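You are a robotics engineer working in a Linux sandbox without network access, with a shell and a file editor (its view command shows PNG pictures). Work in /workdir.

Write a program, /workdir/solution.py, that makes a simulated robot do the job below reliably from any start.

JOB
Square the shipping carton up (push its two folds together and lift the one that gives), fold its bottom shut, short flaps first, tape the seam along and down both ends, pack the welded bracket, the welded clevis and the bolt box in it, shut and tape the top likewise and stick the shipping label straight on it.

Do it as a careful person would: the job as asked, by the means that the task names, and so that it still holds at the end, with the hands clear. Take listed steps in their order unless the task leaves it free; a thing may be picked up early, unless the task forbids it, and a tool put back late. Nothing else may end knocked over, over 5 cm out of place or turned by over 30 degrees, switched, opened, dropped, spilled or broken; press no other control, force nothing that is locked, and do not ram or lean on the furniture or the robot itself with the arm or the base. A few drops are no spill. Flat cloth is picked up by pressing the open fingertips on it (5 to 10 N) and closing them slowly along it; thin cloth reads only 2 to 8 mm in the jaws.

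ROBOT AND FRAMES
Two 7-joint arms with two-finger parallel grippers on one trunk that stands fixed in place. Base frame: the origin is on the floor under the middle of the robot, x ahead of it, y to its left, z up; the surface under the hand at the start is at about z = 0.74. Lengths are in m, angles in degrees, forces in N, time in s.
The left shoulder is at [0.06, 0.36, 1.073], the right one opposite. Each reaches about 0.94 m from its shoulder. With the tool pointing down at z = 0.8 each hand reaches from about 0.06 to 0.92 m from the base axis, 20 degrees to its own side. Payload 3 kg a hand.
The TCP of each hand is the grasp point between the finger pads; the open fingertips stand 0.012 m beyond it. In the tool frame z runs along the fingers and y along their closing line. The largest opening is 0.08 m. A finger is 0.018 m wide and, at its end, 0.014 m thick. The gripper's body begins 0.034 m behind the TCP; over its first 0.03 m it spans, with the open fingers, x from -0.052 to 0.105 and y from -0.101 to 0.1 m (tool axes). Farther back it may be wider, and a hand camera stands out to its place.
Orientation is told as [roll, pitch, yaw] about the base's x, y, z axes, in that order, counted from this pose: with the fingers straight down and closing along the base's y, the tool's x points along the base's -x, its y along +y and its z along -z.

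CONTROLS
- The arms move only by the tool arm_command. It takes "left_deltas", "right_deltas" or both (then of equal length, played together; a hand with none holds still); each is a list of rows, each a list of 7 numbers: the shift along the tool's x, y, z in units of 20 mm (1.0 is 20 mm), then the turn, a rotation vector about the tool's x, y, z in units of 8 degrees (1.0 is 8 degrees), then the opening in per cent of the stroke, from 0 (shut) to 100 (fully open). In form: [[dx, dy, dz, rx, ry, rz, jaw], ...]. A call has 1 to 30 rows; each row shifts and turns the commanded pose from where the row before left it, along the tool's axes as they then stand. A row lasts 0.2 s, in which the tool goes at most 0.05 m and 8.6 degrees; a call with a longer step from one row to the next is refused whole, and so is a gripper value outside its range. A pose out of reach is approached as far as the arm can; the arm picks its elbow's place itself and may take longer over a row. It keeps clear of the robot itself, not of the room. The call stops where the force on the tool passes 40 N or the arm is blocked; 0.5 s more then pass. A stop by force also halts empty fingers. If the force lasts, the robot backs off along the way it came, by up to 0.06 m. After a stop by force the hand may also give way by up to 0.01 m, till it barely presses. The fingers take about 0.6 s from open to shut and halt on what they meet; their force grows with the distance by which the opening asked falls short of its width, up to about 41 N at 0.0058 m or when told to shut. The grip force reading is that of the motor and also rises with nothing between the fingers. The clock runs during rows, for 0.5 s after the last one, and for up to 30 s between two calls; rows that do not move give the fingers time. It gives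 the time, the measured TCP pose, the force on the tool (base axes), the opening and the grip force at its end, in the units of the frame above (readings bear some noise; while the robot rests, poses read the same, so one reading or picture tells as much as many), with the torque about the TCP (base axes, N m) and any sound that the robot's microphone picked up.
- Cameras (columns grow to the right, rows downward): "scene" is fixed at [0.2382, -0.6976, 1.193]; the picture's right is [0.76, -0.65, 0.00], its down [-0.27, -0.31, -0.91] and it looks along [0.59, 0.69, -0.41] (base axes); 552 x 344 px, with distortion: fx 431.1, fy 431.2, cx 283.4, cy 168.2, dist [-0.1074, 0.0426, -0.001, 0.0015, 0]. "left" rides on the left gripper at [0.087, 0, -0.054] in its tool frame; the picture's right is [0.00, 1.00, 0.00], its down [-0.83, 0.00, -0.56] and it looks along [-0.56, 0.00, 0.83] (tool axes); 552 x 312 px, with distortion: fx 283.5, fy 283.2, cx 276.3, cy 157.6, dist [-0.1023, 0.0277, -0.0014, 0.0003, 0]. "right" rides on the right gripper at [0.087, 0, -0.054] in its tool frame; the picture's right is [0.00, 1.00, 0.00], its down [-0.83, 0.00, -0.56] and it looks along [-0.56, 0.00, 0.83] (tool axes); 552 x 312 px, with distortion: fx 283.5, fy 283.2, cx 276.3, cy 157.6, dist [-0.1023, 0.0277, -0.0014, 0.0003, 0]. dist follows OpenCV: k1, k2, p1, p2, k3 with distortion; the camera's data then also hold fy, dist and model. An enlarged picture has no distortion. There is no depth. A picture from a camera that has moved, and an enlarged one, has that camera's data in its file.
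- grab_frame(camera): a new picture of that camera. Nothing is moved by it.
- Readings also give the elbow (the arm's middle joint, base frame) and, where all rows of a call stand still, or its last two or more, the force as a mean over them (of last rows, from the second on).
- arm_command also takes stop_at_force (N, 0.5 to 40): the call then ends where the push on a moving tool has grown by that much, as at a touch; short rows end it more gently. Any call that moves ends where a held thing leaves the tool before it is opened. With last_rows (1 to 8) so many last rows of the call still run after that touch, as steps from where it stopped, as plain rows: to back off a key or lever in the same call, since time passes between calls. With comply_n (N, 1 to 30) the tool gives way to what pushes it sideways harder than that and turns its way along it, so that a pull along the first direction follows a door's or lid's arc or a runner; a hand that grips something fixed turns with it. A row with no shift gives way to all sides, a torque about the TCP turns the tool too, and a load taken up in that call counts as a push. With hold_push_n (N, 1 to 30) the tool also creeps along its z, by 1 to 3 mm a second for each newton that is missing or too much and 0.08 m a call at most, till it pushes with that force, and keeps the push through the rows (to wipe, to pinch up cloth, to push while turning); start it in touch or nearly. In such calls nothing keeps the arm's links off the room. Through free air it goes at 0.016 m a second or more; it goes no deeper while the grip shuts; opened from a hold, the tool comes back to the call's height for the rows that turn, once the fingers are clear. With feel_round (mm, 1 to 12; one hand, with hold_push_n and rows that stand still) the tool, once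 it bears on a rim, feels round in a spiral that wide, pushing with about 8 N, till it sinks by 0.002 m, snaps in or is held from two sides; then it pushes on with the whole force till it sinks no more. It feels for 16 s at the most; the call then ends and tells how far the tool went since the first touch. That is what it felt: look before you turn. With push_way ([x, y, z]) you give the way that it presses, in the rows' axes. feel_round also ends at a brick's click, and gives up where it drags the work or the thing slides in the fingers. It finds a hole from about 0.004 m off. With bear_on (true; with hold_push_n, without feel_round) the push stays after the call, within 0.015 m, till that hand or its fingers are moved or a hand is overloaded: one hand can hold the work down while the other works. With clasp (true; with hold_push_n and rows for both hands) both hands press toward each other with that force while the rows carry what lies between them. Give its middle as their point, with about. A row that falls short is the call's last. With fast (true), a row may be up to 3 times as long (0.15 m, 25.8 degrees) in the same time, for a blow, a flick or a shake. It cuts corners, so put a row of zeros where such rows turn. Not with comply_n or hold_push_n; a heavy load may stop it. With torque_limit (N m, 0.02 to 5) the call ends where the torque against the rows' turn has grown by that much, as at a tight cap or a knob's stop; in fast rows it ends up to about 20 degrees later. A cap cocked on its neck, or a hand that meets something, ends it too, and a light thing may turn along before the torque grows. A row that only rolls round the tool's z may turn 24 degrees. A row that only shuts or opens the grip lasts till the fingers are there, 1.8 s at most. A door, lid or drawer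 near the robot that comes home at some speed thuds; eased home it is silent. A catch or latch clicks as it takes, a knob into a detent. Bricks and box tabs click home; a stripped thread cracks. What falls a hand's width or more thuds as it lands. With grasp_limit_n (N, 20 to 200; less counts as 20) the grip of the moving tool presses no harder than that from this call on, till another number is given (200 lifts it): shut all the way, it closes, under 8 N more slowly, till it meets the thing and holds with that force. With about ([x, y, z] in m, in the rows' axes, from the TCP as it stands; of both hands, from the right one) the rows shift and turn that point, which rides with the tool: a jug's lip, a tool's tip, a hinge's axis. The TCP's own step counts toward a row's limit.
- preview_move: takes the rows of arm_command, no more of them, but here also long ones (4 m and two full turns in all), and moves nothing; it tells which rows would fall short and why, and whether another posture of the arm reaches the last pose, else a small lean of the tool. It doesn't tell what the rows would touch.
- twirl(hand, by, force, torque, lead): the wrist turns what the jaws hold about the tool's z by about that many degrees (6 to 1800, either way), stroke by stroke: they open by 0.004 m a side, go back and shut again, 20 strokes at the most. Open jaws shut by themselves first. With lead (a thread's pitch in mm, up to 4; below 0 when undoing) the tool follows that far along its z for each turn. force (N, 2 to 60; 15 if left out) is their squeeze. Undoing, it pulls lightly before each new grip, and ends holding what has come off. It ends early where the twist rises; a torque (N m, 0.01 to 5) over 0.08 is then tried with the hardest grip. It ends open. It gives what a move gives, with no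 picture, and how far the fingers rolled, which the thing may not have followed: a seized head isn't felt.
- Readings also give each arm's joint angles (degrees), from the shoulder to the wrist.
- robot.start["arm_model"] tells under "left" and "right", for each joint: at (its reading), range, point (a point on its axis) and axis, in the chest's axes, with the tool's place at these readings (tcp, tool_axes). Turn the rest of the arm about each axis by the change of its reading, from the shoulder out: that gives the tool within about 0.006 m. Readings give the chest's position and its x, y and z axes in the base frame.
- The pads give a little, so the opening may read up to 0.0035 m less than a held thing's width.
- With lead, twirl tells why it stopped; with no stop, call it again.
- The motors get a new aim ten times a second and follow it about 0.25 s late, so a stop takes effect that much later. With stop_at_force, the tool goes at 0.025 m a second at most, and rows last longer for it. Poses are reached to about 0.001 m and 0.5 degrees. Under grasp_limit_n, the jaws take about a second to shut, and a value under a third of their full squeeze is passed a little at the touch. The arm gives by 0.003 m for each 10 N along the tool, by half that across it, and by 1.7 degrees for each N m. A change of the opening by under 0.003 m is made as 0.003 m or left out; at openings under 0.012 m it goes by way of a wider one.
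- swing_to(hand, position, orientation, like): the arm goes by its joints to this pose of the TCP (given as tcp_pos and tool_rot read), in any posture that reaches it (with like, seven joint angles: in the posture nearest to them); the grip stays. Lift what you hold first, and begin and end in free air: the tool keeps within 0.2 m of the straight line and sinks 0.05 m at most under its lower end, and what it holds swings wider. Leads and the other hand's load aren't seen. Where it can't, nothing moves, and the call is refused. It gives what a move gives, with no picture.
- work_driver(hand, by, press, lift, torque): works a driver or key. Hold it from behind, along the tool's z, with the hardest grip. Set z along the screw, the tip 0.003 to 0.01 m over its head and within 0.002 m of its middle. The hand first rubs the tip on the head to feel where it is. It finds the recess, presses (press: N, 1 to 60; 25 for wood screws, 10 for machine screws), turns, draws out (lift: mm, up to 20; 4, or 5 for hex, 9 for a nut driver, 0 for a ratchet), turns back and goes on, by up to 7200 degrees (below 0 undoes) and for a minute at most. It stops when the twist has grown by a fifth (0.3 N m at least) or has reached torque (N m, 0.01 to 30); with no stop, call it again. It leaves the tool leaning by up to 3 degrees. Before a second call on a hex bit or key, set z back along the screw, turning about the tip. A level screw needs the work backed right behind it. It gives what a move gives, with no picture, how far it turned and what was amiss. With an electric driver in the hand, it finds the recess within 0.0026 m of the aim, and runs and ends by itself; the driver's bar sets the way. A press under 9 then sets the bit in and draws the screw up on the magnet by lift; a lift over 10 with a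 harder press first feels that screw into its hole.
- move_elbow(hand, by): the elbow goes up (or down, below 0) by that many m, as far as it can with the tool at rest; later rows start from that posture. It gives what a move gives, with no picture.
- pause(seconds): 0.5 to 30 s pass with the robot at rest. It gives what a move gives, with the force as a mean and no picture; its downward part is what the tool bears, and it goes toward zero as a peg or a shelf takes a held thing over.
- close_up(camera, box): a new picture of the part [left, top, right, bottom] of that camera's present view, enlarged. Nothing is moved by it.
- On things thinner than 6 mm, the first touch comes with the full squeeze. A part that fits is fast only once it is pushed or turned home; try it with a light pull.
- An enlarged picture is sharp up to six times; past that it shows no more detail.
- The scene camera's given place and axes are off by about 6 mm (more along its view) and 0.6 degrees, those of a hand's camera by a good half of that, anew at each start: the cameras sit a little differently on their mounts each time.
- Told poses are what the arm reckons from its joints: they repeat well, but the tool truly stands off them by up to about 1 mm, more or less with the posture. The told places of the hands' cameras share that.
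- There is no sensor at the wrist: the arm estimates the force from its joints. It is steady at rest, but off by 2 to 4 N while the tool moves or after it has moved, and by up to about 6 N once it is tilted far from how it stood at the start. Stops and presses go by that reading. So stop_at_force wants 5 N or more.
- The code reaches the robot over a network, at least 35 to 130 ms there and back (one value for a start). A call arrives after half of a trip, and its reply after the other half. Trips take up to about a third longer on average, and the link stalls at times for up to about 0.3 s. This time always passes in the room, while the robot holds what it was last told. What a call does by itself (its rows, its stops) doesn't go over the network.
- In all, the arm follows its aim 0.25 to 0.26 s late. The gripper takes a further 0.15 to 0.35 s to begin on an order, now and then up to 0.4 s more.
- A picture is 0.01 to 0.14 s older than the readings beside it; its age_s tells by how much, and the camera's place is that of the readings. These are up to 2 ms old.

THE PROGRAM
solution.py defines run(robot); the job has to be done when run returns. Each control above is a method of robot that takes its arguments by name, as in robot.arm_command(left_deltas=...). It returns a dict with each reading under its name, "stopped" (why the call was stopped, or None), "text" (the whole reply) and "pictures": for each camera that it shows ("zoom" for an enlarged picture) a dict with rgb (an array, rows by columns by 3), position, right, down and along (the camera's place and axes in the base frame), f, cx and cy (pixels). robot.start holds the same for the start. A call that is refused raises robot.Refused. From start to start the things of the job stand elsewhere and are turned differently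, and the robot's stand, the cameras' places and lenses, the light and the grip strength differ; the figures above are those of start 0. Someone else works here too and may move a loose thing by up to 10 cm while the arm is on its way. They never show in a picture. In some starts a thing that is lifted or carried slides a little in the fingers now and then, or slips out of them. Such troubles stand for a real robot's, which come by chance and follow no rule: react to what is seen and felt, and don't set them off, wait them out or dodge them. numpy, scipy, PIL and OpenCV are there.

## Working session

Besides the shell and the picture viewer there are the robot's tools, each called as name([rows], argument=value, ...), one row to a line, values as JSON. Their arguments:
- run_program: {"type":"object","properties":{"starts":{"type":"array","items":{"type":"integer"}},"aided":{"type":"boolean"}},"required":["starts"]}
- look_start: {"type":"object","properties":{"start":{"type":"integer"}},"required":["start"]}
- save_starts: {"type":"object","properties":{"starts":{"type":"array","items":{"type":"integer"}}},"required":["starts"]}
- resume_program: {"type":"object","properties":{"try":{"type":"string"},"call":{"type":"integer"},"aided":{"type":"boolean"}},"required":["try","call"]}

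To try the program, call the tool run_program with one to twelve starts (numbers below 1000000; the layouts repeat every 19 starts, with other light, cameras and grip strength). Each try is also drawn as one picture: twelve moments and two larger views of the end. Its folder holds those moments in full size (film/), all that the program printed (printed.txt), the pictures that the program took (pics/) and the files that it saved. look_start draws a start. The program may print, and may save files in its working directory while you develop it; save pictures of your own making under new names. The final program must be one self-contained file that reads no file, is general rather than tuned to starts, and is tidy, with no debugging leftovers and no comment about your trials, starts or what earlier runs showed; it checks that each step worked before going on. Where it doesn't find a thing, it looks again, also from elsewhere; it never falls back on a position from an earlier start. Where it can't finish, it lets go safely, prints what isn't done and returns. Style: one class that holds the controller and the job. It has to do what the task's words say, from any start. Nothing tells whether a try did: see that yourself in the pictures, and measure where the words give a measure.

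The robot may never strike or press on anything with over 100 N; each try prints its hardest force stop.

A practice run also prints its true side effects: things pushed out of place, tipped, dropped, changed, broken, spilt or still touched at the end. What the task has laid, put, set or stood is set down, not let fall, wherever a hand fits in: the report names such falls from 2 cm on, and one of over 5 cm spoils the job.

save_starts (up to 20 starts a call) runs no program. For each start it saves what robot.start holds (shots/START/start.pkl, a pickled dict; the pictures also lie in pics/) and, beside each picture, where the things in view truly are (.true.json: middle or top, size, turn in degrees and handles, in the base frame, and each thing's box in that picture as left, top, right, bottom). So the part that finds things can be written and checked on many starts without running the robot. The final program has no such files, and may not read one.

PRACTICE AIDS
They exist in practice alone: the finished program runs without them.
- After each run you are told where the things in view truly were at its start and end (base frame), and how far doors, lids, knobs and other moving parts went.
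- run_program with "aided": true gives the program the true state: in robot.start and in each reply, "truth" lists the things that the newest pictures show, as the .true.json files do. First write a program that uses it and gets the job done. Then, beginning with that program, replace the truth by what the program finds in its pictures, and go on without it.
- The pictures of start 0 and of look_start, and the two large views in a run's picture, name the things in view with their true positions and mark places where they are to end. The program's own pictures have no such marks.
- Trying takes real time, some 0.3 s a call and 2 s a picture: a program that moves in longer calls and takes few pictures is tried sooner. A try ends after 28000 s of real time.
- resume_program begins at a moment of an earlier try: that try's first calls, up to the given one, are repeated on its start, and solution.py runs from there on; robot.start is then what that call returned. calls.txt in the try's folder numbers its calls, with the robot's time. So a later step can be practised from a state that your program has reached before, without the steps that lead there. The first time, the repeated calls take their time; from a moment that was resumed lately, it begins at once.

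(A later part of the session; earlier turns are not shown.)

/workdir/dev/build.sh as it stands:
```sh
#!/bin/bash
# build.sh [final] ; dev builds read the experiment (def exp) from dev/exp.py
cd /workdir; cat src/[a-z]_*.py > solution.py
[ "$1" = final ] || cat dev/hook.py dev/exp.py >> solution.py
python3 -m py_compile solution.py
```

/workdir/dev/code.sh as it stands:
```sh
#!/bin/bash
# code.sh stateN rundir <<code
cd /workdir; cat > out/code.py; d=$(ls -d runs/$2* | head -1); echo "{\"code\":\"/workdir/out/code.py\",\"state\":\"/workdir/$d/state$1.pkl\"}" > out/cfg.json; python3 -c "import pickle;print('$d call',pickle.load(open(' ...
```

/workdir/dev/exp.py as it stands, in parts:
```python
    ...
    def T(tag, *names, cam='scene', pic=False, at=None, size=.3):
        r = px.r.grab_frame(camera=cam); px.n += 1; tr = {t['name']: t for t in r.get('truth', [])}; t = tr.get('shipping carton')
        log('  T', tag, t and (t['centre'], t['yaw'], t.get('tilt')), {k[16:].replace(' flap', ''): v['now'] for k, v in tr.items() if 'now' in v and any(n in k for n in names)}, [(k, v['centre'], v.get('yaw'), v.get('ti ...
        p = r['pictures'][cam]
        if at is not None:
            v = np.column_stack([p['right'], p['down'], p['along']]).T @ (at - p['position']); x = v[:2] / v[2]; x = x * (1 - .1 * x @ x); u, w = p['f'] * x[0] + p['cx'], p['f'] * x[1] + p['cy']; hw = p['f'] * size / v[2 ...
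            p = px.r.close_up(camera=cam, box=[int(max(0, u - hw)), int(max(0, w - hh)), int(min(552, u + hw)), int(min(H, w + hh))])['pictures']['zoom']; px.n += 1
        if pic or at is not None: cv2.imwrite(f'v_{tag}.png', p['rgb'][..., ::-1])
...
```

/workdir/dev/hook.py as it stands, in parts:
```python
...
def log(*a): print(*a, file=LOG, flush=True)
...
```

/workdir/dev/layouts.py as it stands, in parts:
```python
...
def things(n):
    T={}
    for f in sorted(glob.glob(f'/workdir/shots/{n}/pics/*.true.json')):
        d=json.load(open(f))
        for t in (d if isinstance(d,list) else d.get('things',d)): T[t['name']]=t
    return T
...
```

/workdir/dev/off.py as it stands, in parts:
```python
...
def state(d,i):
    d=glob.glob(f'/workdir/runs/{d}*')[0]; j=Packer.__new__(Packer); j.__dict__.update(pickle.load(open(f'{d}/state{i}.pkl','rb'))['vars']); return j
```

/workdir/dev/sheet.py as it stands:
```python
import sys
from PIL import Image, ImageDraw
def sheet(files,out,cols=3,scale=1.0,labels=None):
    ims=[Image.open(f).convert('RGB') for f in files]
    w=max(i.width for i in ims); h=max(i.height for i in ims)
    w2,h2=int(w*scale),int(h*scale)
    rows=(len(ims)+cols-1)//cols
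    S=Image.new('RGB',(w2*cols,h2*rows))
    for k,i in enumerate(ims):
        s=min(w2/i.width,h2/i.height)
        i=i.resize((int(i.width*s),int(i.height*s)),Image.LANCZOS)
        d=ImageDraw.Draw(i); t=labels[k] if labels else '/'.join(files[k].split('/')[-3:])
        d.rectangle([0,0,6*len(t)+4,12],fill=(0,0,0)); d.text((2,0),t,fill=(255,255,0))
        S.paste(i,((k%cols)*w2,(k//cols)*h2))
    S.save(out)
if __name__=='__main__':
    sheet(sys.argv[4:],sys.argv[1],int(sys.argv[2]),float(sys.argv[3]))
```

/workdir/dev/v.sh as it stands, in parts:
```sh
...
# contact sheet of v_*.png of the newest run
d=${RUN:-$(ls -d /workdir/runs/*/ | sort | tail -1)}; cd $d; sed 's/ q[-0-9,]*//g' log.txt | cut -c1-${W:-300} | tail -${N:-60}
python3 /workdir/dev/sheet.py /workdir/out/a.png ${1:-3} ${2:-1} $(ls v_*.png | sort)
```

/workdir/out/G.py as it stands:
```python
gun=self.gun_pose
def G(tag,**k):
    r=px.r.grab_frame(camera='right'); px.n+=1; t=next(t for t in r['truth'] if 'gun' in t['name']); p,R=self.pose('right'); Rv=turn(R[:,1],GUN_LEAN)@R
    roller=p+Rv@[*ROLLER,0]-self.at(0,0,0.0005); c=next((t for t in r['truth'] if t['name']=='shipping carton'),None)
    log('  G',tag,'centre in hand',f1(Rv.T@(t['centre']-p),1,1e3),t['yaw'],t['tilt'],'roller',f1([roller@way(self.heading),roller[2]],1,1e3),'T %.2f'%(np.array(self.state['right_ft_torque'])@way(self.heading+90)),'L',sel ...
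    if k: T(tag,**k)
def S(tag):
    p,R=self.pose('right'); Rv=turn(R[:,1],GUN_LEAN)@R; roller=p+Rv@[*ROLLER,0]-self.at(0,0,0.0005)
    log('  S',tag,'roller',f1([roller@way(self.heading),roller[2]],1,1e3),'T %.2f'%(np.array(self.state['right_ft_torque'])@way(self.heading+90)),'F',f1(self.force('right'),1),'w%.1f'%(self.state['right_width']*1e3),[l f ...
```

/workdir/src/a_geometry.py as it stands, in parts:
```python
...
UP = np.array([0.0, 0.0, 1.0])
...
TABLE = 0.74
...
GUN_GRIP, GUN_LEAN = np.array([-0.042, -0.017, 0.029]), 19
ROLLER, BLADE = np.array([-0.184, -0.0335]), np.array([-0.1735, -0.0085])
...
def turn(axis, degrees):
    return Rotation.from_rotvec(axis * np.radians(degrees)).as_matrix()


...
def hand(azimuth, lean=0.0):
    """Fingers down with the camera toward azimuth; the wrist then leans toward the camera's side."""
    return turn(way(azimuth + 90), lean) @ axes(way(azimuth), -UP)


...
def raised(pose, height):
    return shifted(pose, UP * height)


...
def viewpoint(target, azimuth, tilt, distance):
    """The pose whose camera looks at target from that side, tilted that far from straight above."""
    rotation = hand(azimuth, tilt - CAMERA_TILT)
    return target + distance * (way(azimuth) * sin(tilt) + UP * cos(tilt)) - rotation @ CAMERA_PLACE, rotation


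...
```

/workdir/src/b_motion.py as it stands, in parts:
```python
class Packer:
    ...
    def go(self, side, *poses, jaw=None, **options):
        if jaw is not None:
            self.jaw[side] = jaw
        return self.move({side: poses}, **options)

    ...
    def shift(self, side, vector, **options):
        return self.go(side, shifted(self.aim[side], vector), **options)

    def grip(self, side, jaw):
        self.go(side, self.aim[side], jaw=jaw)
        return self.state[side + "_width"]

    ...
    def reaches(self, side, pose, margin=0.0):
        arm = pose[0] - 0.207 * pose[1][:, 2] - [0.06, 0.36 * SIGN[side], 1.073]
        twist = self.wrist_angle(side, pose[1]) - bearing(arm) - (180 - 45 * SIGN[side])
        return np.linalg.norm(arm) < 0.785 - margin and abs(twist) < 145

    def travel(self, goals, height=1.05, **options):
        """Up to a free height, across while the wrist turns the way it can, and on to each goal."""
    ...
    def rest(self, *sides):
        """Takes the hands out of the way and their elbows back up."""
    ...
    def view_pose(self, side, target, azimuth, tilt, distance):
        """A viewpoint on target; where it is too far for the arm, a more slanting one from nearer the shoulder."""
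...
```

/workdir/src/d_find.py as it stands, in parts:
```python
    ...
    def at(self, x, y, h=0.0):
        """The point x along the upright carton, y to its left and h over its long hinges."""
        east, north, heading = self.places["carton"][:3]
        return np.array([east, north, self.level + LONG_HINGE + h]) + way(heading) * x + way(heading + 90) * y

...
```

View /workdir/out/a.png

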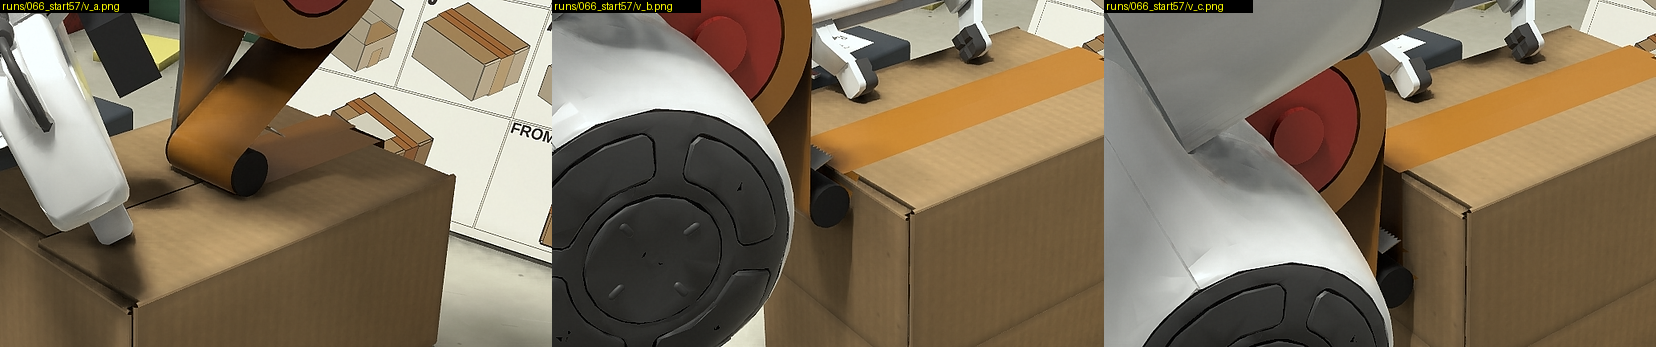

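```bash
cd /workdir; tail -2 runs/066_start57/calls.txt | cut -c1-100
dev/code.sh 3 056 <<'E'
px.n=170
exec(open('/workdir/out/G.py').read())
self.places['carton']=np.array([0.648,-0.1817,-9.4755,87.9]); self.jaw['right']=0; self.jaw['left']=100
self.go('right',gun(-.128,-.056,60),step=.004); S('free')
for p in (52,46,41,36,30):
    self.go('right',gun(-.1135,-.036,p,180,0,BLADE),gun(-.1135,-.036,p,180,7,BLADE),step=.004); S('cut%d'%p)
    if 'snap' in self.state['text']: break
self.go("right", gun(-0.16, -0.05, 33), gun(-0.17, 0.05, 10), step=0.012); S('off')
self.go('right',gun(-.05,.08,0),gun(.03,.05,0,y=-.15),(self.at(0.03,-.26)*[1,1,0]+UP*.98,gun(0,0,45)[1]))
grasp=np.array([.7445,-.4566,TABLE])+turn(UP,9.9)@GUN_GRIP,hand(189.9,GUN_LEAN)
self.shift('left',UP*.08)
self.go('right',raised(grasp,.1),raised(grasp,.02)); G('ret')
self.go("right", raised(grasp, -0.002), stop_at_force=10)
self.grip("right", 100); G('put')
self.shift("right", UP * 0.15)
self.rest('left')
for k,(t,az,tilt,d) in enumerate([(self.at(.11,0,-.02),-45,62,.2),(self.at(-.11,0,-.02),185,60,.2),(self.at(0,0,0),240,25,.25)]):
    p=viewpoint(t,az,tilt,d); log('reach',self.reaches('right',p))
    try: self.travel({'right':self.view_pose('right',t,az,tilt,d)})
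    except Exception as e: log('E',e)
    T('w%d'%k,cam='right',pic=True)
E
```

```text
169 301.9 s grab_frame
170 302.0 s close_up
runs/056_start57 call 117
```

resume_program(try="066_start57", call=170, aided=true)

```text
start 57: the program ran to its end; ended at 346 s after 23 calls; force stops 0; side effects: none; picture: runs/067_start57/film.png
truly, at the start (base frame, m): shipping carton middle [0.73, -0.075, 0.742], turned -90.0 degrees; welded bracket middle [0.712, 0.127, 0.759], turned -101.0 degrees; shipping carton inside top [0.685, -0.075, 0.818], turned -90.0 degrees; welded clevis middle [0.706, 0.284, 0.759], turned 32.0 degrees; bolt box middle [0.587, 0.106, 0.756], turned 147.0 degrees; shipping label middle [0.82, 0.14, 0.815], turned -90.0 degrees; shipping carton back bottom flap middle [0.641, -0.225, 0.751], turned to 0.0 degrees (shut 90.0, open 0.0); shipping carton front bottom flap middle [0.641, -0.075, 0.742], turned to 0.0 degrees (shut 90.0, open 0.0); shipping carton right bottom flap middle [0.645, -0.26, 0.744], turned to -0.0 degrees (shut 90.0, open 0.0); shipping carton left bottom flap middle [0.645, -0.04, 0.748], turned to 0.0 degrees (shut 90.0, open 0.0); shipping carton back wall middle [0.73, -0.225, 0.751], turned to 178.0 degrees (shut 90.0, open 0.0); shipping carton right wall middle [0.73, -0.26, 0.744], turned to 2.0 degrees (shut 90.0, open 0.0); shipping carton left wall middle [0.73, -0.04, 0.748], turned to 2.0 degrees (shut 90.0, open 0.0); shipping carton back top flap middle [0.819, -0.225, 0.751], turned to 0.0 degrees (shut 90.0, open 0.0); shipping carton front top flap middle [0.819, -0.075, 0.742], turned to 0.0 degrees (shut 90.0, open 0.0); shipping carton left top flap middle [0.815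, -0.04, 0.748], turned to 0.0 degrees (shut 90.0, open 0.0)
truly, at the end (base frame, m): shipping carton middle [0.632, -0.258, 0.866], turned -9.0 degrees; welded bracket middle [0.578, 0.45, 0.759], turned -160.0 degrees; shipping carton inside top [0.645, -0.182, 0.911], turned -9.0 degrees; welded clevis middle [0.706, 0.284, 0.759], turned 32.0 degrees; bolt box middle [0.58, 0.271, 0.756], turned -160.0 degrees; shipping label middle [0.82, 0.14, 0.815], turned -90.0 degrees; shipping carton front bottom flap middle [0.639, -0.22, 0.917], turned to 90.2 degrees (shut 90.0, open 0.0); shipping carton back bottom flap middle [0.658, -0.145, 0.917], turned to 90.3 degrees (shut 90.0, open 0.0); shipping carton left bottom flap middle [0.575, -0.172, 0.913], turned to 90.0 degrees (shut 90.0, open 0.0); shipping carton right bottom flap middle [0.721, -0.193, 0.913], turned to 90.0 degrees (shut 90.0, open 0.0); shipping carton back wall middle [0.664, -0.107, 0.866], turned to 92.5 degrees (shut 90.0, open 0.0); shipping carton left wall middle [0.538, -0.164, 0.866], turned to 87.5 degrees (shut 90.0, open 0.0); shipping carton right wall middle [0.758, -0.2, 0.866], turned to 87.5 degrees (shut 90.0, open 0.0); shipping carton front top flap middle [0.633, -0.257, 0.778], turned to 1.5 degrees (shut 90.0, open 0.0); shipping carton left top flap middle [0.538, -0.164, 0.782], turned to 0.0 degrees (shut 90.0, open 0.0); red tape gun middle [0.753, -0.455, 0.769], turned 10.0 degrees
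truly, parts that move: shipping carton back bottom flap turns from 90 (shut) to 0 (open) degrees: 0 at the start, 0 to 90.3 on the way, 90.3 at the end; shipping carton front bottom flap turns from 90 (shut) to 0 (open) degrees: 0 at the start, 0 to 90.3 on the way, 90.2 at the end; shipping carton right bottom flap turns from 90 (shut) to 0 (open) degrees: -0 at the start, -0 to 90 on the way, 90 at the end; shipping carton left bottom flap turns from 90 (shut) to 0 (open) degrees: 0 at the start, 0 to 90 on the way, 90 at the end; shipping carton back wall turns from 90 (shut) to 0 (open) degrees: 178 at the start, 92.5 to 178 on the way, 92.5 at the end; shipping carton right wall turns from 90 (shut) to 0 (open) degrees: 2 at the start, 2 to 87.5 on the way, 87.5 at the end; shipping carton left wall turns from 90 (shut) to 0 (open) degrees: 2 at the start, 2 to 87.5 on the way, 87.5 at the end; shipping carton back top flap turns from 90 (shut) to 0 (open) degrees: 0 at the start, 0 to 1.8 on the way, 1.8 at the end
```

```bash
cd /workdir; d=$(ls -d runs/*/ | sort | tail -1); grep "^  [SG]\|Error\|^\[\|!! [^h]\|reach\|^E" ${d}log.txt | cut -c1-170; tail -5 ${d}log.txt | cut -c1-200; python3 dev/sheet.py out/a.png 3 1 ${d}v_*.png
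```

```text
  S free roller -124.1,-54.5 T 0.21 F 2.8,-0.2,-4.9 w22.5 []
  S cut52 roller -115.7,-59.7 T 0.74 F -5.8,0.6,-4.8 w23.5 []
  S cut46 roller -114.6,-58.0 T 0.29 F -1.7,-0.2,-6.8 w23.5 []
  S cut41 roller -118.8,-57.1 T 0.47 F -4.7,0.8,-4.5 w23.5 []
  S cut36 roller -122.8,-55.5 T 0.55 F -9.3,2.1,-0.5 w23.5 []
  S cut30 roller -125.8,-53.0 T 0.66 F -10.4,2.1,2.4 w24.0 []
  S off roller -167.4,50.5 T 0.01 F 0.1,0.3,-5.9 w22.0 ['heard: snap']
  G ret centre in hand -45.4,17.7,-0.8 10.0 1 roller 296.3,-124.2 T 0.36 L [-0.4, -1.1, -0.7] ([0.632, -0.258, 0.866], -9.0)
  G put centre in hand -45.1,17.2,2.6 10.0 0 roller 296.4,-144.6 T 0.37 L [-0.5, -0.4, -0.9] ([0.632, -0.258, 0.866], -9.0)
reach False
reach True
reach True
#190 343 travel R 469,-170,987 F0,-0,1 w80.0 q-2,-18,28,160,-8,11,30
  T w1 ([0.632, -0.258, 0.866], -9.0, 90) {} [] L [0.8, -0.9, 0.2] R [0.3, -0.2, 0.7]
reach True
#192 346 travel R 634,-206,1079 F2,-0,0 w80.0 q12,11,6,102,-8,73,-40
  T w2 ([0.632, -0.258, 0.866], -9.0, 90) {} [] L [0.5, -0.8, -0.1] R [1.5, -0.3, 0.1]
```

View /workdir/out/a.png

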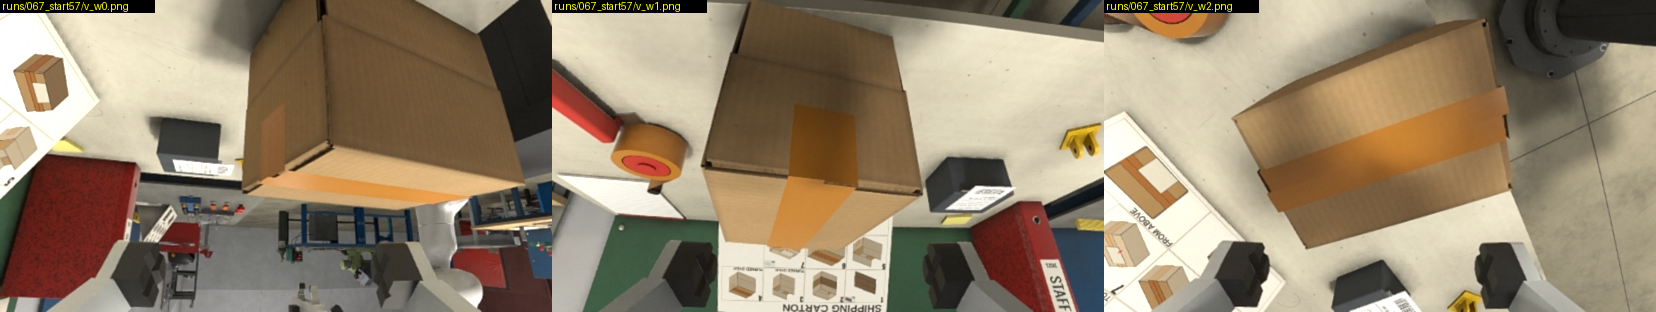

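```bash
cd /workdir
dev/code.sh 3 056 <<'E'
px.n=170
exec(open('/workdir/out/G.py').read())
self.places['carton']=np.array([0.648,-0.1817,-9.4755,87.9]); self.jaw['right']=0; self.jaw['left']=100
self.go('right',gun(-.131,-.054,60),gun(-.131,-.054,43),step=.004); S('free')
G('f',pic=True,at=self.at(-.11,0,-.04),size=.15)
for p in (43,40,37):
  self.go('right',gun(-.119,-.033,p,180,0,BLADE),step=.004); S('free')
  for F in (0,4,7,10):
    self.go('right',gun(-.1135,-.033,p,180,F,BLADE),step=.004); S('cut%d F%d'%(p,F))
  G('p%d'%p,pic=True,at=self.at(-.11,0,-.04),size=.15)
for d in (.01,.02,.03,.04,.055,.07):
    self.go("right", gun(-.1135-d,-.033,30,180,0,BLADE), step=0.004); S('off%g'%d)
E
```

```text
runs/056_start57 call 117
```

resume_program(try="066_start57", call=170, aided=true)

```text
start 57: the program ran to its end; ended at 329 s after 34 calls; force stops 0; side effects: dp carton back bottom is still touched; dp gun is still touched; picture: runs/068_start57/film.png
truly, at the start (base frame, m): shipping carton middle [0.73, -0.075, 0.742], turned -90.0 degrees; welded bracket middle [0.712, 0.127, 0.759], turned -101.0 degrees; shipping carton inside top [0.685, -0.075, 0.818], turned -90.0 degrees; welded clevis middle [0.706, 0.284, 0.759], turned 32.0 degrees; bolt box middle [0.587, 0.106, 0.756], turned 147.0 degrees; shipping label middle [0.82, 0.14, 0.815], turned -90.0 degrees; shipping carton back bottom flap middle [0.641, -0.225, 0.751], turned to 0.0 degrees (shut 90.0, open 0.0); shipping carton front bottom flap middle [0.641, -0.075, 0.742], turned to 0.0 degrees (shut 90.0, open 0.0); shipping carton right bottom flap middle [0.645, -0.26, 0.744], turned to -0.0 degrees (shut 90.0, open 0.0); shipping carton left bottom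 flap middle [0.645, -0.04, 0.748], turned to 0.0 degrees (shut 90.0, open 0.0); shipping carton back wall middle [0.73, -0.225, 0.751], turned to 178.0 degrees (shut 90.0, open 0.0); shipping carton right wall middle [0.73, -0.26, 0.744], turned to 2.0 degrees (shut 90.0, open 0.0); shipping carton left wall middle [0.73, -0.04, 0.748], turned to 2.0 degrees (shut 90.0, open 0.0); shipping carton back top flap middle [0.819, -0.225, 0.751], turned to 0.0 degrees (shut 90.0, open 0.0); shipping carton front top flap middle [0.819, -0.075, 0.742], turned to 0.0 degrees (shut 90.0, open 0.0); shipping carton left top flap middle [0.815, -0.04, 0.748], turned to 0.0 degrees (shut 90.0, open 0.0)
truly, at the end (base frame, m): shipping carton middle [0.633, -0.258, 0.866], turned -9.0 degrees; welded bracket middle [0.578, 0.45, 0.759], turned -160.0 degrees; shipping carton inside top [0.645, -0.182, 0.911], turned -9.0 degrees; shipping carton back bottom flap middle [0.658, -0.145, 0.917], turned to 90.3 degrees (shut 90.0, open 0.0); shipping carton back wall middle [0.664, -0.107, 0.866], turned to 92.5 degrees (shut 90.0, open 0.0); red tape gun middle [0.425, -0.147, 1.006], turned -16.0 degrees; shipping carton left bottom flap middle [0.576, -0.172, 0.913], turned to 90.0 degrees (shut 90.0, open 0.0); shipping carton front bottom flap middle [0.639, -0.22, 0.917], turned to 90.2 degrees (shut 90.0, open 0.0); shipping carton left wall middle [0.538, -0.164, 0.866], turned to 87.5 degrees (shut 90.0, open 0.0); shipping carton back top flap middle [0.664, -0.109, 0.778], turned to 3.0 degrees (shut 90.0, open 0.0); shipping carton left top flap middle [0.538, -0.164, 0.781], turned to 0.0 degrees (shut 90.0, open 0.0); shipping carton front top flap middle [0.633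, -0.257, 0.778], turned to 1.7 degrees (shut 90.0, open 0.0)
truly, parts that move: shipping carton back bottom flap turns from 90 (shut) to 0 (open) degrees: 0 at the start, 0 to 90.3 on the way, 90.3 at the end; shipping carton front bottom flap turns from 90 (shut) to 0 (open) degrees: 0 at the start, 0 to 90.3 on the way, 90.2 at the end; shipping carton right bottom flap turns from 90 (shut) to 0 (open) degrees: -0 at the start, -0 to -0 on the way, -0 at the end; shipping carton left bottom flap turns from 90 (shut) to 0 (open) degrees: 0 at the start, 0 to 90 on the way, 90 at the end; shipping carton back wall turns from 90 (shut) to 0 (open) degrees: 178 at the start, 92.5 to 178 on the way, 92.5 at the end; shipping carton right wall turns from 90 (shut) to 0 (open) degrees: 2 at the start, 2 to 2 on the way, 2 at the end; shipping carton left wall turns from 90 (shut) to 0 (open) degrees: 2 at the start, 2 to 87.5 on the way, 87.5 at the end; shipping carton back top flap turns from 90 (shut) to 0 (open) degrees: 0 at the start, 0 to 3 on the way, 3 at the end
```

```bash
cd /workdir; d=$(ls -d runs/*/ | sort | tail -1); grep "^  [S]\|Error\|^\[\|!! [^h]\|reach\|^E" ${d}log.txt | cut -c1-170; python3 dev/sheet.py out/a.png 4 .7 ${d}v_*.png
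```

```text
  S free roller -127.0,-52.2 T 0.17 F 0.8,0.6,-4.5 w22.5 []
  S free roller -126.3,-56.1 T 0.10 F 0.9,-0.5,-5.8 w22.5 []
  S cut43 F0 roller -122.2,-56.9 T 0.42 F -1.7,-0.2,-4.8 w22.5 []
  S cut43 F4 roller -121.0,-56.2 T 0.68 F -4.8,1.0,-4.8 w22.7 ['heard: snap']
  S cut43 F7 roller -118.9,-54.7 T 0.52 F -5.3,0.9,-4.4 w23.0 []
  S cut43 F10 roller -116.8,-54.3 T 0.63 F -6.0,0.5,-4.4 w23.2 []
  S free roller -127.3,-55.4 T 0.14 F 1.2,-0.3,-6.4 w23.2 []
  S cut40 F0 roller -126.1,-57.9 T 0.61 F -3.4,1.9,-4.5 w22.2 []
  S cut40 F4 roller -122.8,-55.5 T 0.52 F -4.6,2.0,-4.6 w22.7 []
  S cut40 F7 roller -121.9,-54.8 T 0.53 F -7.7,0.6,-2.7 w22.7 []
  S cut40 F10 roller -120.4,-53.4 T 0.69 F -8.6,1.0,-2.1 w23.0 []
  S free roller -129.0,-55.0 T 0.06 F 1.8,-0.8,-6.4 w23.0 []
  S cut37 F0 roller -123.6,-55.5 T 0.08 F 0.0,-1.3,-6.0 w23.0 []
  S cut37 F4 roller -123.2,-54.1 T 0.38 F -4.9,1.2,-2.5 w23.0 []
  S cut37 F7 roller -122.8,-53.0 T 0.65 F -7.3,1.2,-2.4 w23.0 []
  S cut37 F10 roller -120.6,-51.5 T 0.50 F -8.5,2.3,-1.0 w23.5 []
  S off0.01 roller -135.6,-53.1 T 0.10 F 0.6,0.9,-6.1 w23.2 []
  S off0.02 roller -145.6,-53.2 T 0.18 F 0.6,0.3,-6.5 w23.2 []
  S off0.03 roller -156.5,-53.1 T 0.11 F 2.1,-0.3,-5.6 w23.2 []
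  S off0.04 roller -166.2,-53.8 T 0.09 F 1.8,-0.5,-5.8 w23.2 []
  S off0.055 roller -181.3,-54.1 T 0.17 F 2.6,-1.0,-5.6 w23.2 []
  S off0.07 roller -195.4,-53.6 T 0.16 F 1.0,-1.3,-6.2 w23.2 []
```

View /workdir/out/a.png

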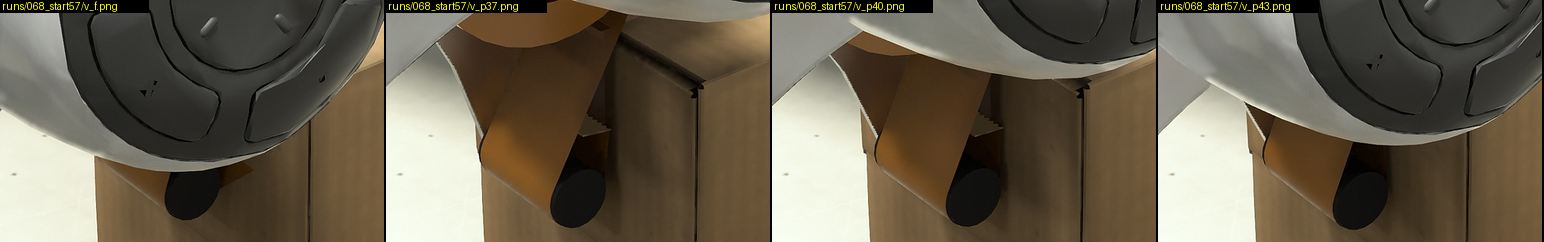

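```bash
cd /workdir
for s in 103 106 107 108; do echo "== $s"; grep -n -B3 -A2 "left the tool" runs/060_start$s/log.txt | sed 's/ q[-0-9,]*//g' | cut -c1-200; done; sed -n '/^def exp/,$p' runs/060_start103/solution.py | head -3; cat out/code.py | head -0; grep -c . runs/060_start103/log.txt; for r in 057 058 059 061 062; do grep -B2 -A1 "left the tool" runs/${r}_start57/log.txt | sed 's/ q[-0-9,]*//g' | cut -c1-200; done
```

```text
== 103
93-#95 137  R 678,-507,770 F-0,-1,1 w80.1
94-#96 139 grip R 678,-507,770 F-3,-0,7 w21.9g44
95-@ 139 grip gun:-53,18,0 t0 w21.9 g44 bra:3,-0,10 t0 w6.0 g44
96:#99 141  R 678,-507,866 F1,0,1 w0.0g32 !! stopped in row 4 (right hand): the held thing left the tool; the commanded pose is now the measured one
97:@ 141 stopped in row 4 (right hand): the held thing left the tool; the comma gun:-45,9,96 t0 w0.0 g32 bra:3,-0,10 t0 w6.0 g44
98-#102 144  L 777,329,769 F1,2,-2 w6.0g44
99-#103 146 grip L 776,328,768 F0,2,-1 w80.1
== 106
17-#10 19 pick L 762,276,767 F0,-0,3 w53.0
18-#11 20 pick/grip L 762,276,768 F1,-1,2 w27.9g22
19-#12 22 pick L 762,276,797 F2,1,-4 w27.9g22
20:#13 23  L 762,276,918 F1,-0,1 w0.0g17 !! heard: thud stopped in row 3 (left hand): the held thing left the tool; the commanded pose is now the measured one
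21:@ 23 stopped in row 3 (left hand): the held thing left the tool; the comman gun:99,42,248 t0 w79.9 g0 cle:1,1,159 t0 w0.0 g17
22-#16 24 grip L 762,276,918 F1,-0,1 w79.9
23-#17 26  L 762,276,1038 F0,0,-0 w79.9
--
60-#58 76 pick L 760,276,828 F-0,1,-0 w53.0
61-#59 79 pick L 760,277,768 F-0,1,1 w53.0
62-#60 80 pick/grip L 760,277,768 F-0,1,1 w27.9g22
63:#61 81 pick L 760,276,798 F1,1,-0 w0.0g16 !! stopped in row 3 (left hand): the held thing left the tool; the commanded pose is now the measured one
64:@ 81 stopped in row 3 (left hand): the held thing left the tool; the comman gun:-54,16,100 t0 w79.9 g0 cle:-1,0,39 t0 w0.0 g16
65-#64 83 grip L 760,276,798 F1,1,0 w79.9
66-#65 84  L 759,277,918 F2,-0,-0 w79.9
== 107
31-@ 38      gun:-48,17,22 t24 w22.1 g24 cle:1,1,8 t0 w28.1 g24
32-#27 41  L 716,168,889 F-0,0,-2 w28.1g24 R 745,-632,890 F-1,-2,-3 w22.1g24
33-@ 41      gun:-48,18,22 t24 w22.1 g24 cle:1,0,9 t0 w28.1 g24
34:#30 44  L 716,169,930 F1,-0,-2 w28.1g24 R 745,-632,931 F-0,-2,0 w0.0g18 !! stopped in row 11 (right hand): the held thing left the tool; the commanded pose is now the measured one
35:@ 44 stopped in row 11 (right hand): the held thing left the tool; the comm gun:-2,-32,162 t0 w0.0 g18 cle:0,1,8 t0 w28.1 g24
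36-#33 48  L 716,169,768 F1,-0,-1 w28.1g24
37-#34 50 grip L 716,169,768 F0,-0,2 w79.9
--
78-#78 109 pick L 714,170,829 F0,-1,1 w53.1
79-#79 112 pick L 714,170,769 F1,-0,2 w53.1
80-#80 114 pick/grip L 714,170,769 F0,-0,2 w28.1g24
81:#81 116 pick L 714,169,799 F1,-0,0 w17.2 !! stopped in row 3 (left hand): the held thing left the tool; the commanded pose is now the measured one
82:@ 116 stopped in row 3 (left hand): the held thing left the tool; the comman gun:-54,18,100 t0 w79.9 g0 cle:1,-1,40 t0 w17.2 g1
83:#84 116  L 714,169,796 F1,1,1 w0.0g19 !! stopped in row 1 (left hand): the held thing left the tool; the commanded pose is now the measured one
84-Traceback (most recent call last):
85-  File "<string>", line 12, in <module>
--
94-           ~~~~~~~~~^^^^^^^^^^^^^^^^^^^^^^^^^^
95-  File "solution.py", line 233, in move
96-    raise RuntimeError(self.state["stopped"] or "a pose is out of reach")
97:RuntimeError: stopped in row 3 (left hand): the held thing left the tool; the commanded pose is now the measured one
98-
99-During handling of the above exception, another exception occurred:
--
111-           ~~~~~~~~~^^^^^^^^^^^^^^^^^^^^^^^^^^
112-  File "solution.py", line 233, in move
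113-    raise RuntimeError(self.state["stopped"] or "a pose is out of reach")
114:RuntimeError: stopped in row 1 (left hand): the held thing left the tool; the commanded pose is now the measured one
115-
== 108
16-#9 14 pick L 609,265,828 F0,-0,-2 w53.0
17-#10 17 pick L 609,265,769 F-1,0,-2 w53.0
18-#11 18 pick/grip L 609,266,769 F-1,0,-2 w27.9g27
19:#12 20 pick L 609,265,799 F2,2,-2 w0.0g21 !! stopped in row 3 (left hand): the held thing left the tool; the commanded pose is now the measured one
20:@ 20 stopped in row 3 (left hand): the held thing left the tool; the comman gun:44,62,244 t0 w80.1 g0 cle:-1,1,40 t0 w0.0 g21
21-#15 21 grip L 609,265,799 F1,2,-1 w79.6
22-#16 22  L 608,265,918 F1,-0,-2 w79.6
def exp(j, px, cfg):
    def watch(name):
        f = getattr(j, name)
102
#128 252  R 834,-214,1140 F1,-1,-5 w22.0
  T a0 ([0.63, -0.258, 0.866], -10.0, 90) {'left bottom': 89.7, 'left wall': 87.4, 'front bottom': 90.0, 'back bottom': 90.0, 'back wall': 92.6, 'right bottom': 89.7} [('red tape gun', [0.851, -0.193,
#131 254  R 837,-214,1121 F1,-0,-2 w0.0 !! heard: thud stopped in row 3 (right hand): the held thing left the tool; the commanded pose is now the measured one
Traceback (most recent call last):
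--
  File "solution.py", line 233, in move
    raise RuntimeError(self.state["stopped"] or "a pose is out of reach")
RuntimeError: stopped in row 3 (right hand): the held thing left the tool; the commanded pose is now the measured one

[-0.1, 0.39, -0.06]
  T a4s ([0.63, -0.258, 0.866], -10.0, 90) {} [('red tape gun', [0.746, -0.455, 0.96], 10.0, 10)] L [-0.7, 0.1, 9.9] R [-0.5, -1.1, -5.2]
#140 251  R 686,-471,963 F1,-1,-1 w0.0g18 !! stopped in row 2 (right hand): the held thing left the tool; the commanded pose is now the measured one
Traceback (most recent call last):
--
  File "solution.py", line 233, in move
    raise RuntimeError(self.state["stopped"] or "a pose is out of reach")
RuntimeError: stopped in row 2 (right hand): the held thing left the tool; the commanded pose is now the measured one
```

```bash
cd /workdir; cat dev/layouts.py | head -30; PYTHONPATH=dev python3 - <<'E'
from layouts import things
for n in range(19):
    t=things(n)
    def g(k):
        v=t.get(k); return '   -   ' if not v else '%.2f,%5.2f,%4d'%(v['centre'][0],v['centre'][1],v['yaw'])
    print(n,'| gun',g('red tape gun'),'| box',g('shipping carton'),'| feed',g('label feeder'),'| br',g('welded bracket'),'| cl',g('welded clevis'),'| bb',g('bolt box'))
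E
```

```text
import json,glob,numpy as np,cv2
from PIL import Image
def things(n):
    T={}
    for f in sorted(glob.glob(f'/workdir/shots/{n}/pics/*.true.json')):
        d=json.load(open(f))
        for t in (d if isinstance(d,list) else d.get('things',d)): T[t['name']]=t
    return T
if __name__=='__main__':
    ims=[]
    for n in range(19):
        T=things(n); S=330; im=np.full((int(.55*S),int(1.35*S),3),255,np.uint8)
        P=lambda x,y:(int((.5-y)*S),int((1.0-x)*S))
        for x in(.52,.6,.7,.8,.9): cv2.line(im,P(x,.5),P(x,-.85),(225,225,225))
        for y in np.arange(-.8,.5,.1): cv2.line(im,P(.45,y),P(1,y),(150,150,150) if abs(y)<.01 else (225,225,225))
        row=f'{n:2d} '
        for k,col in(('shipping carton',(170,120,50)),('welded bracket',(0,0,255)),('welded clevis',(200,180,0)),('bolt box',(0,160,0)),('label feeder',(0,0,0)),('shipping label',(255,0,255)),('tape gun',(255,0,0))):
            t=next((v for m,v in T.items() if m==k or (k=='tape gun' and 'gun' in m and 'size' in v)),None)
            if t is None: row+='   ?  |'; continue
            c=np.array(t['centre'][:2]); a=np.radians(t['yaw']); u=np.array([np.cos(a),np.sin(a)]); v=np.array([-u[1],u[0]]); L,W=t['size'][:2]
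            if k=='shipping carton': c=c+u*.075; L,W=.37,.251
            cv2.polylines(im,[np.array([P(*(c+i*u*L/2+j*v*W/2)) for i,j in((1,1),(1,-1),(-1,-1),(-1,1))])],True,col)
            if k!='shipping label': row+='%.2f %5.2f %4.0f |'%(*t['centre'][:2],t['yaw'])
        print(row); cv2.putText(im,str(n),(3,15),0,.5,(0,0,0)); cv2.rectangle(im,(0,0),(im.shape[1]-1,im.shape[0]-1),(0,0,0)); ims.append(im)
    ims+= [ims[0]*0]*2
    Image.fromarray(np.vstack([np.hstack(ims[i:i+3]) for i in range(0,21,3)])).save('/workdir/out/a.png')Traceback (most recent call last):
  File "<stdin>", line 1, in <module>
  File "/workdir/dev/layouts.py", line 1, in <module>
    import json,glob,numpy as np,cv2
ModuleNotFoundError: No module named 'cv2'
```

```bash
cd /workdir; python3 dev/layouts.py
```

```text
 0 0.73 -0.07  -90 |0.71  0.13 -101 |0.71  0.28   32 |0.59  0.11  147 |0.85  0.14  -90 |   ?  |
 1 0.74 -0.09  -95 |0.85  0.29  -32 |0.75  0.36 -174 |0.69  0.17  154 |   ?  |   ?  |
 2 0.78 -0.29 -101 |0.73 -0.06 -101 |0.61  0.08  -38 |0.61 -0.07   27 |0.85 -0.06  -90 |   ?  |
 3 0.73 -0.17  -90 |0.70 -0.01  169 |0.65  0.17    1 |0.57  0.07  -69 |   ?  |   ?  |
 4 0.70 -0.17  -73 |0.65  0.19  -88 |0.77  0.25 -128 |0.58  0.01  -92 |0.77  0.05 -118 |   ?  |
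 5 0.71 -0.32  -73 |0.69 -0.11   -3 |0.78  0.08  149 |0.72 -0.01  123 |   ?  |   ?  |
 6 0.68 -0.21 -101 |0.67  0.17 -119 |0.68 -0.00   35 |0.82  0.18  114 |0.85 -0.03 -109 |   ?  |
 7 0.69 -0.20  -79 |0.69  0.17  160 |0.81  0.17 -112 |0.68  0.05  170 |   ?  |   ?  |
 8 0.72 -0.09  -84 |0.77  0.33   53 |0.59  0.06  172 |0.65  0.18  -57 |0.82  0.13 -124 |   ?  |
 9 0.73 -0.23  -90 |0.69 -0.06 -128 |0.65  0.13 -104 |0.77  0.12  112 |0.85 -0.01  -90 |   ?  |
10 0.77 -0.17 -101 |0.67  0.05  148 |0.58  0.12 -111 |0.81  0.17   39 |0.85  0.04  -90 |   ?  |
11 0.74 -0.20 -110 |0.69  0.00 -113 |0.76  0.28   50 |0.69  0.15  -27 |0.88  0.05  -93 |   ?  |
12 0.78 -0.23  -90 |0.70 -0.08 -180 |0.72  0.17   44 |0.77  0.03 -138 |0.90 -0.01  -90 |0.79 -0.61   10 |
13 0.71 -0.20  -62 |0.62  0.03 -163 |0.61  0.27  123 |0.59  0.16   81 |0.80  0.07  -60 |   ?  |
14 0.73 -0.17  -90 |0.72  0.24   88 |0.66  0.15   22 |0.61  0.01  144 |0.85  0.04  -90 |   ?  |
15 0.69 -0.21  -58 |0.61  0.07    7 |0.66 -0.01 -131 |0.83  0.20   26 |0.82  0.03  -75 |   ?  |
16 0.73 -0.23  -90 |0.73  0.08  176 |0.77  0.17  121 |0.58  0.03  146 |   ?  |   ?  |
17 0.67 -0.23  -54 |0.83  0.16  144 |0.70  0.04    2 |0.61 -0.04  111 |   ?  |0.74 -0.64   26 |
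18 0.73 -0.28  -90 |0.64 -0.13 -179 |0.63  0.09 -176 |0.71 -0.05  -74 |0.85 -0.06  -90 |0.74 -0.66   10 |
```

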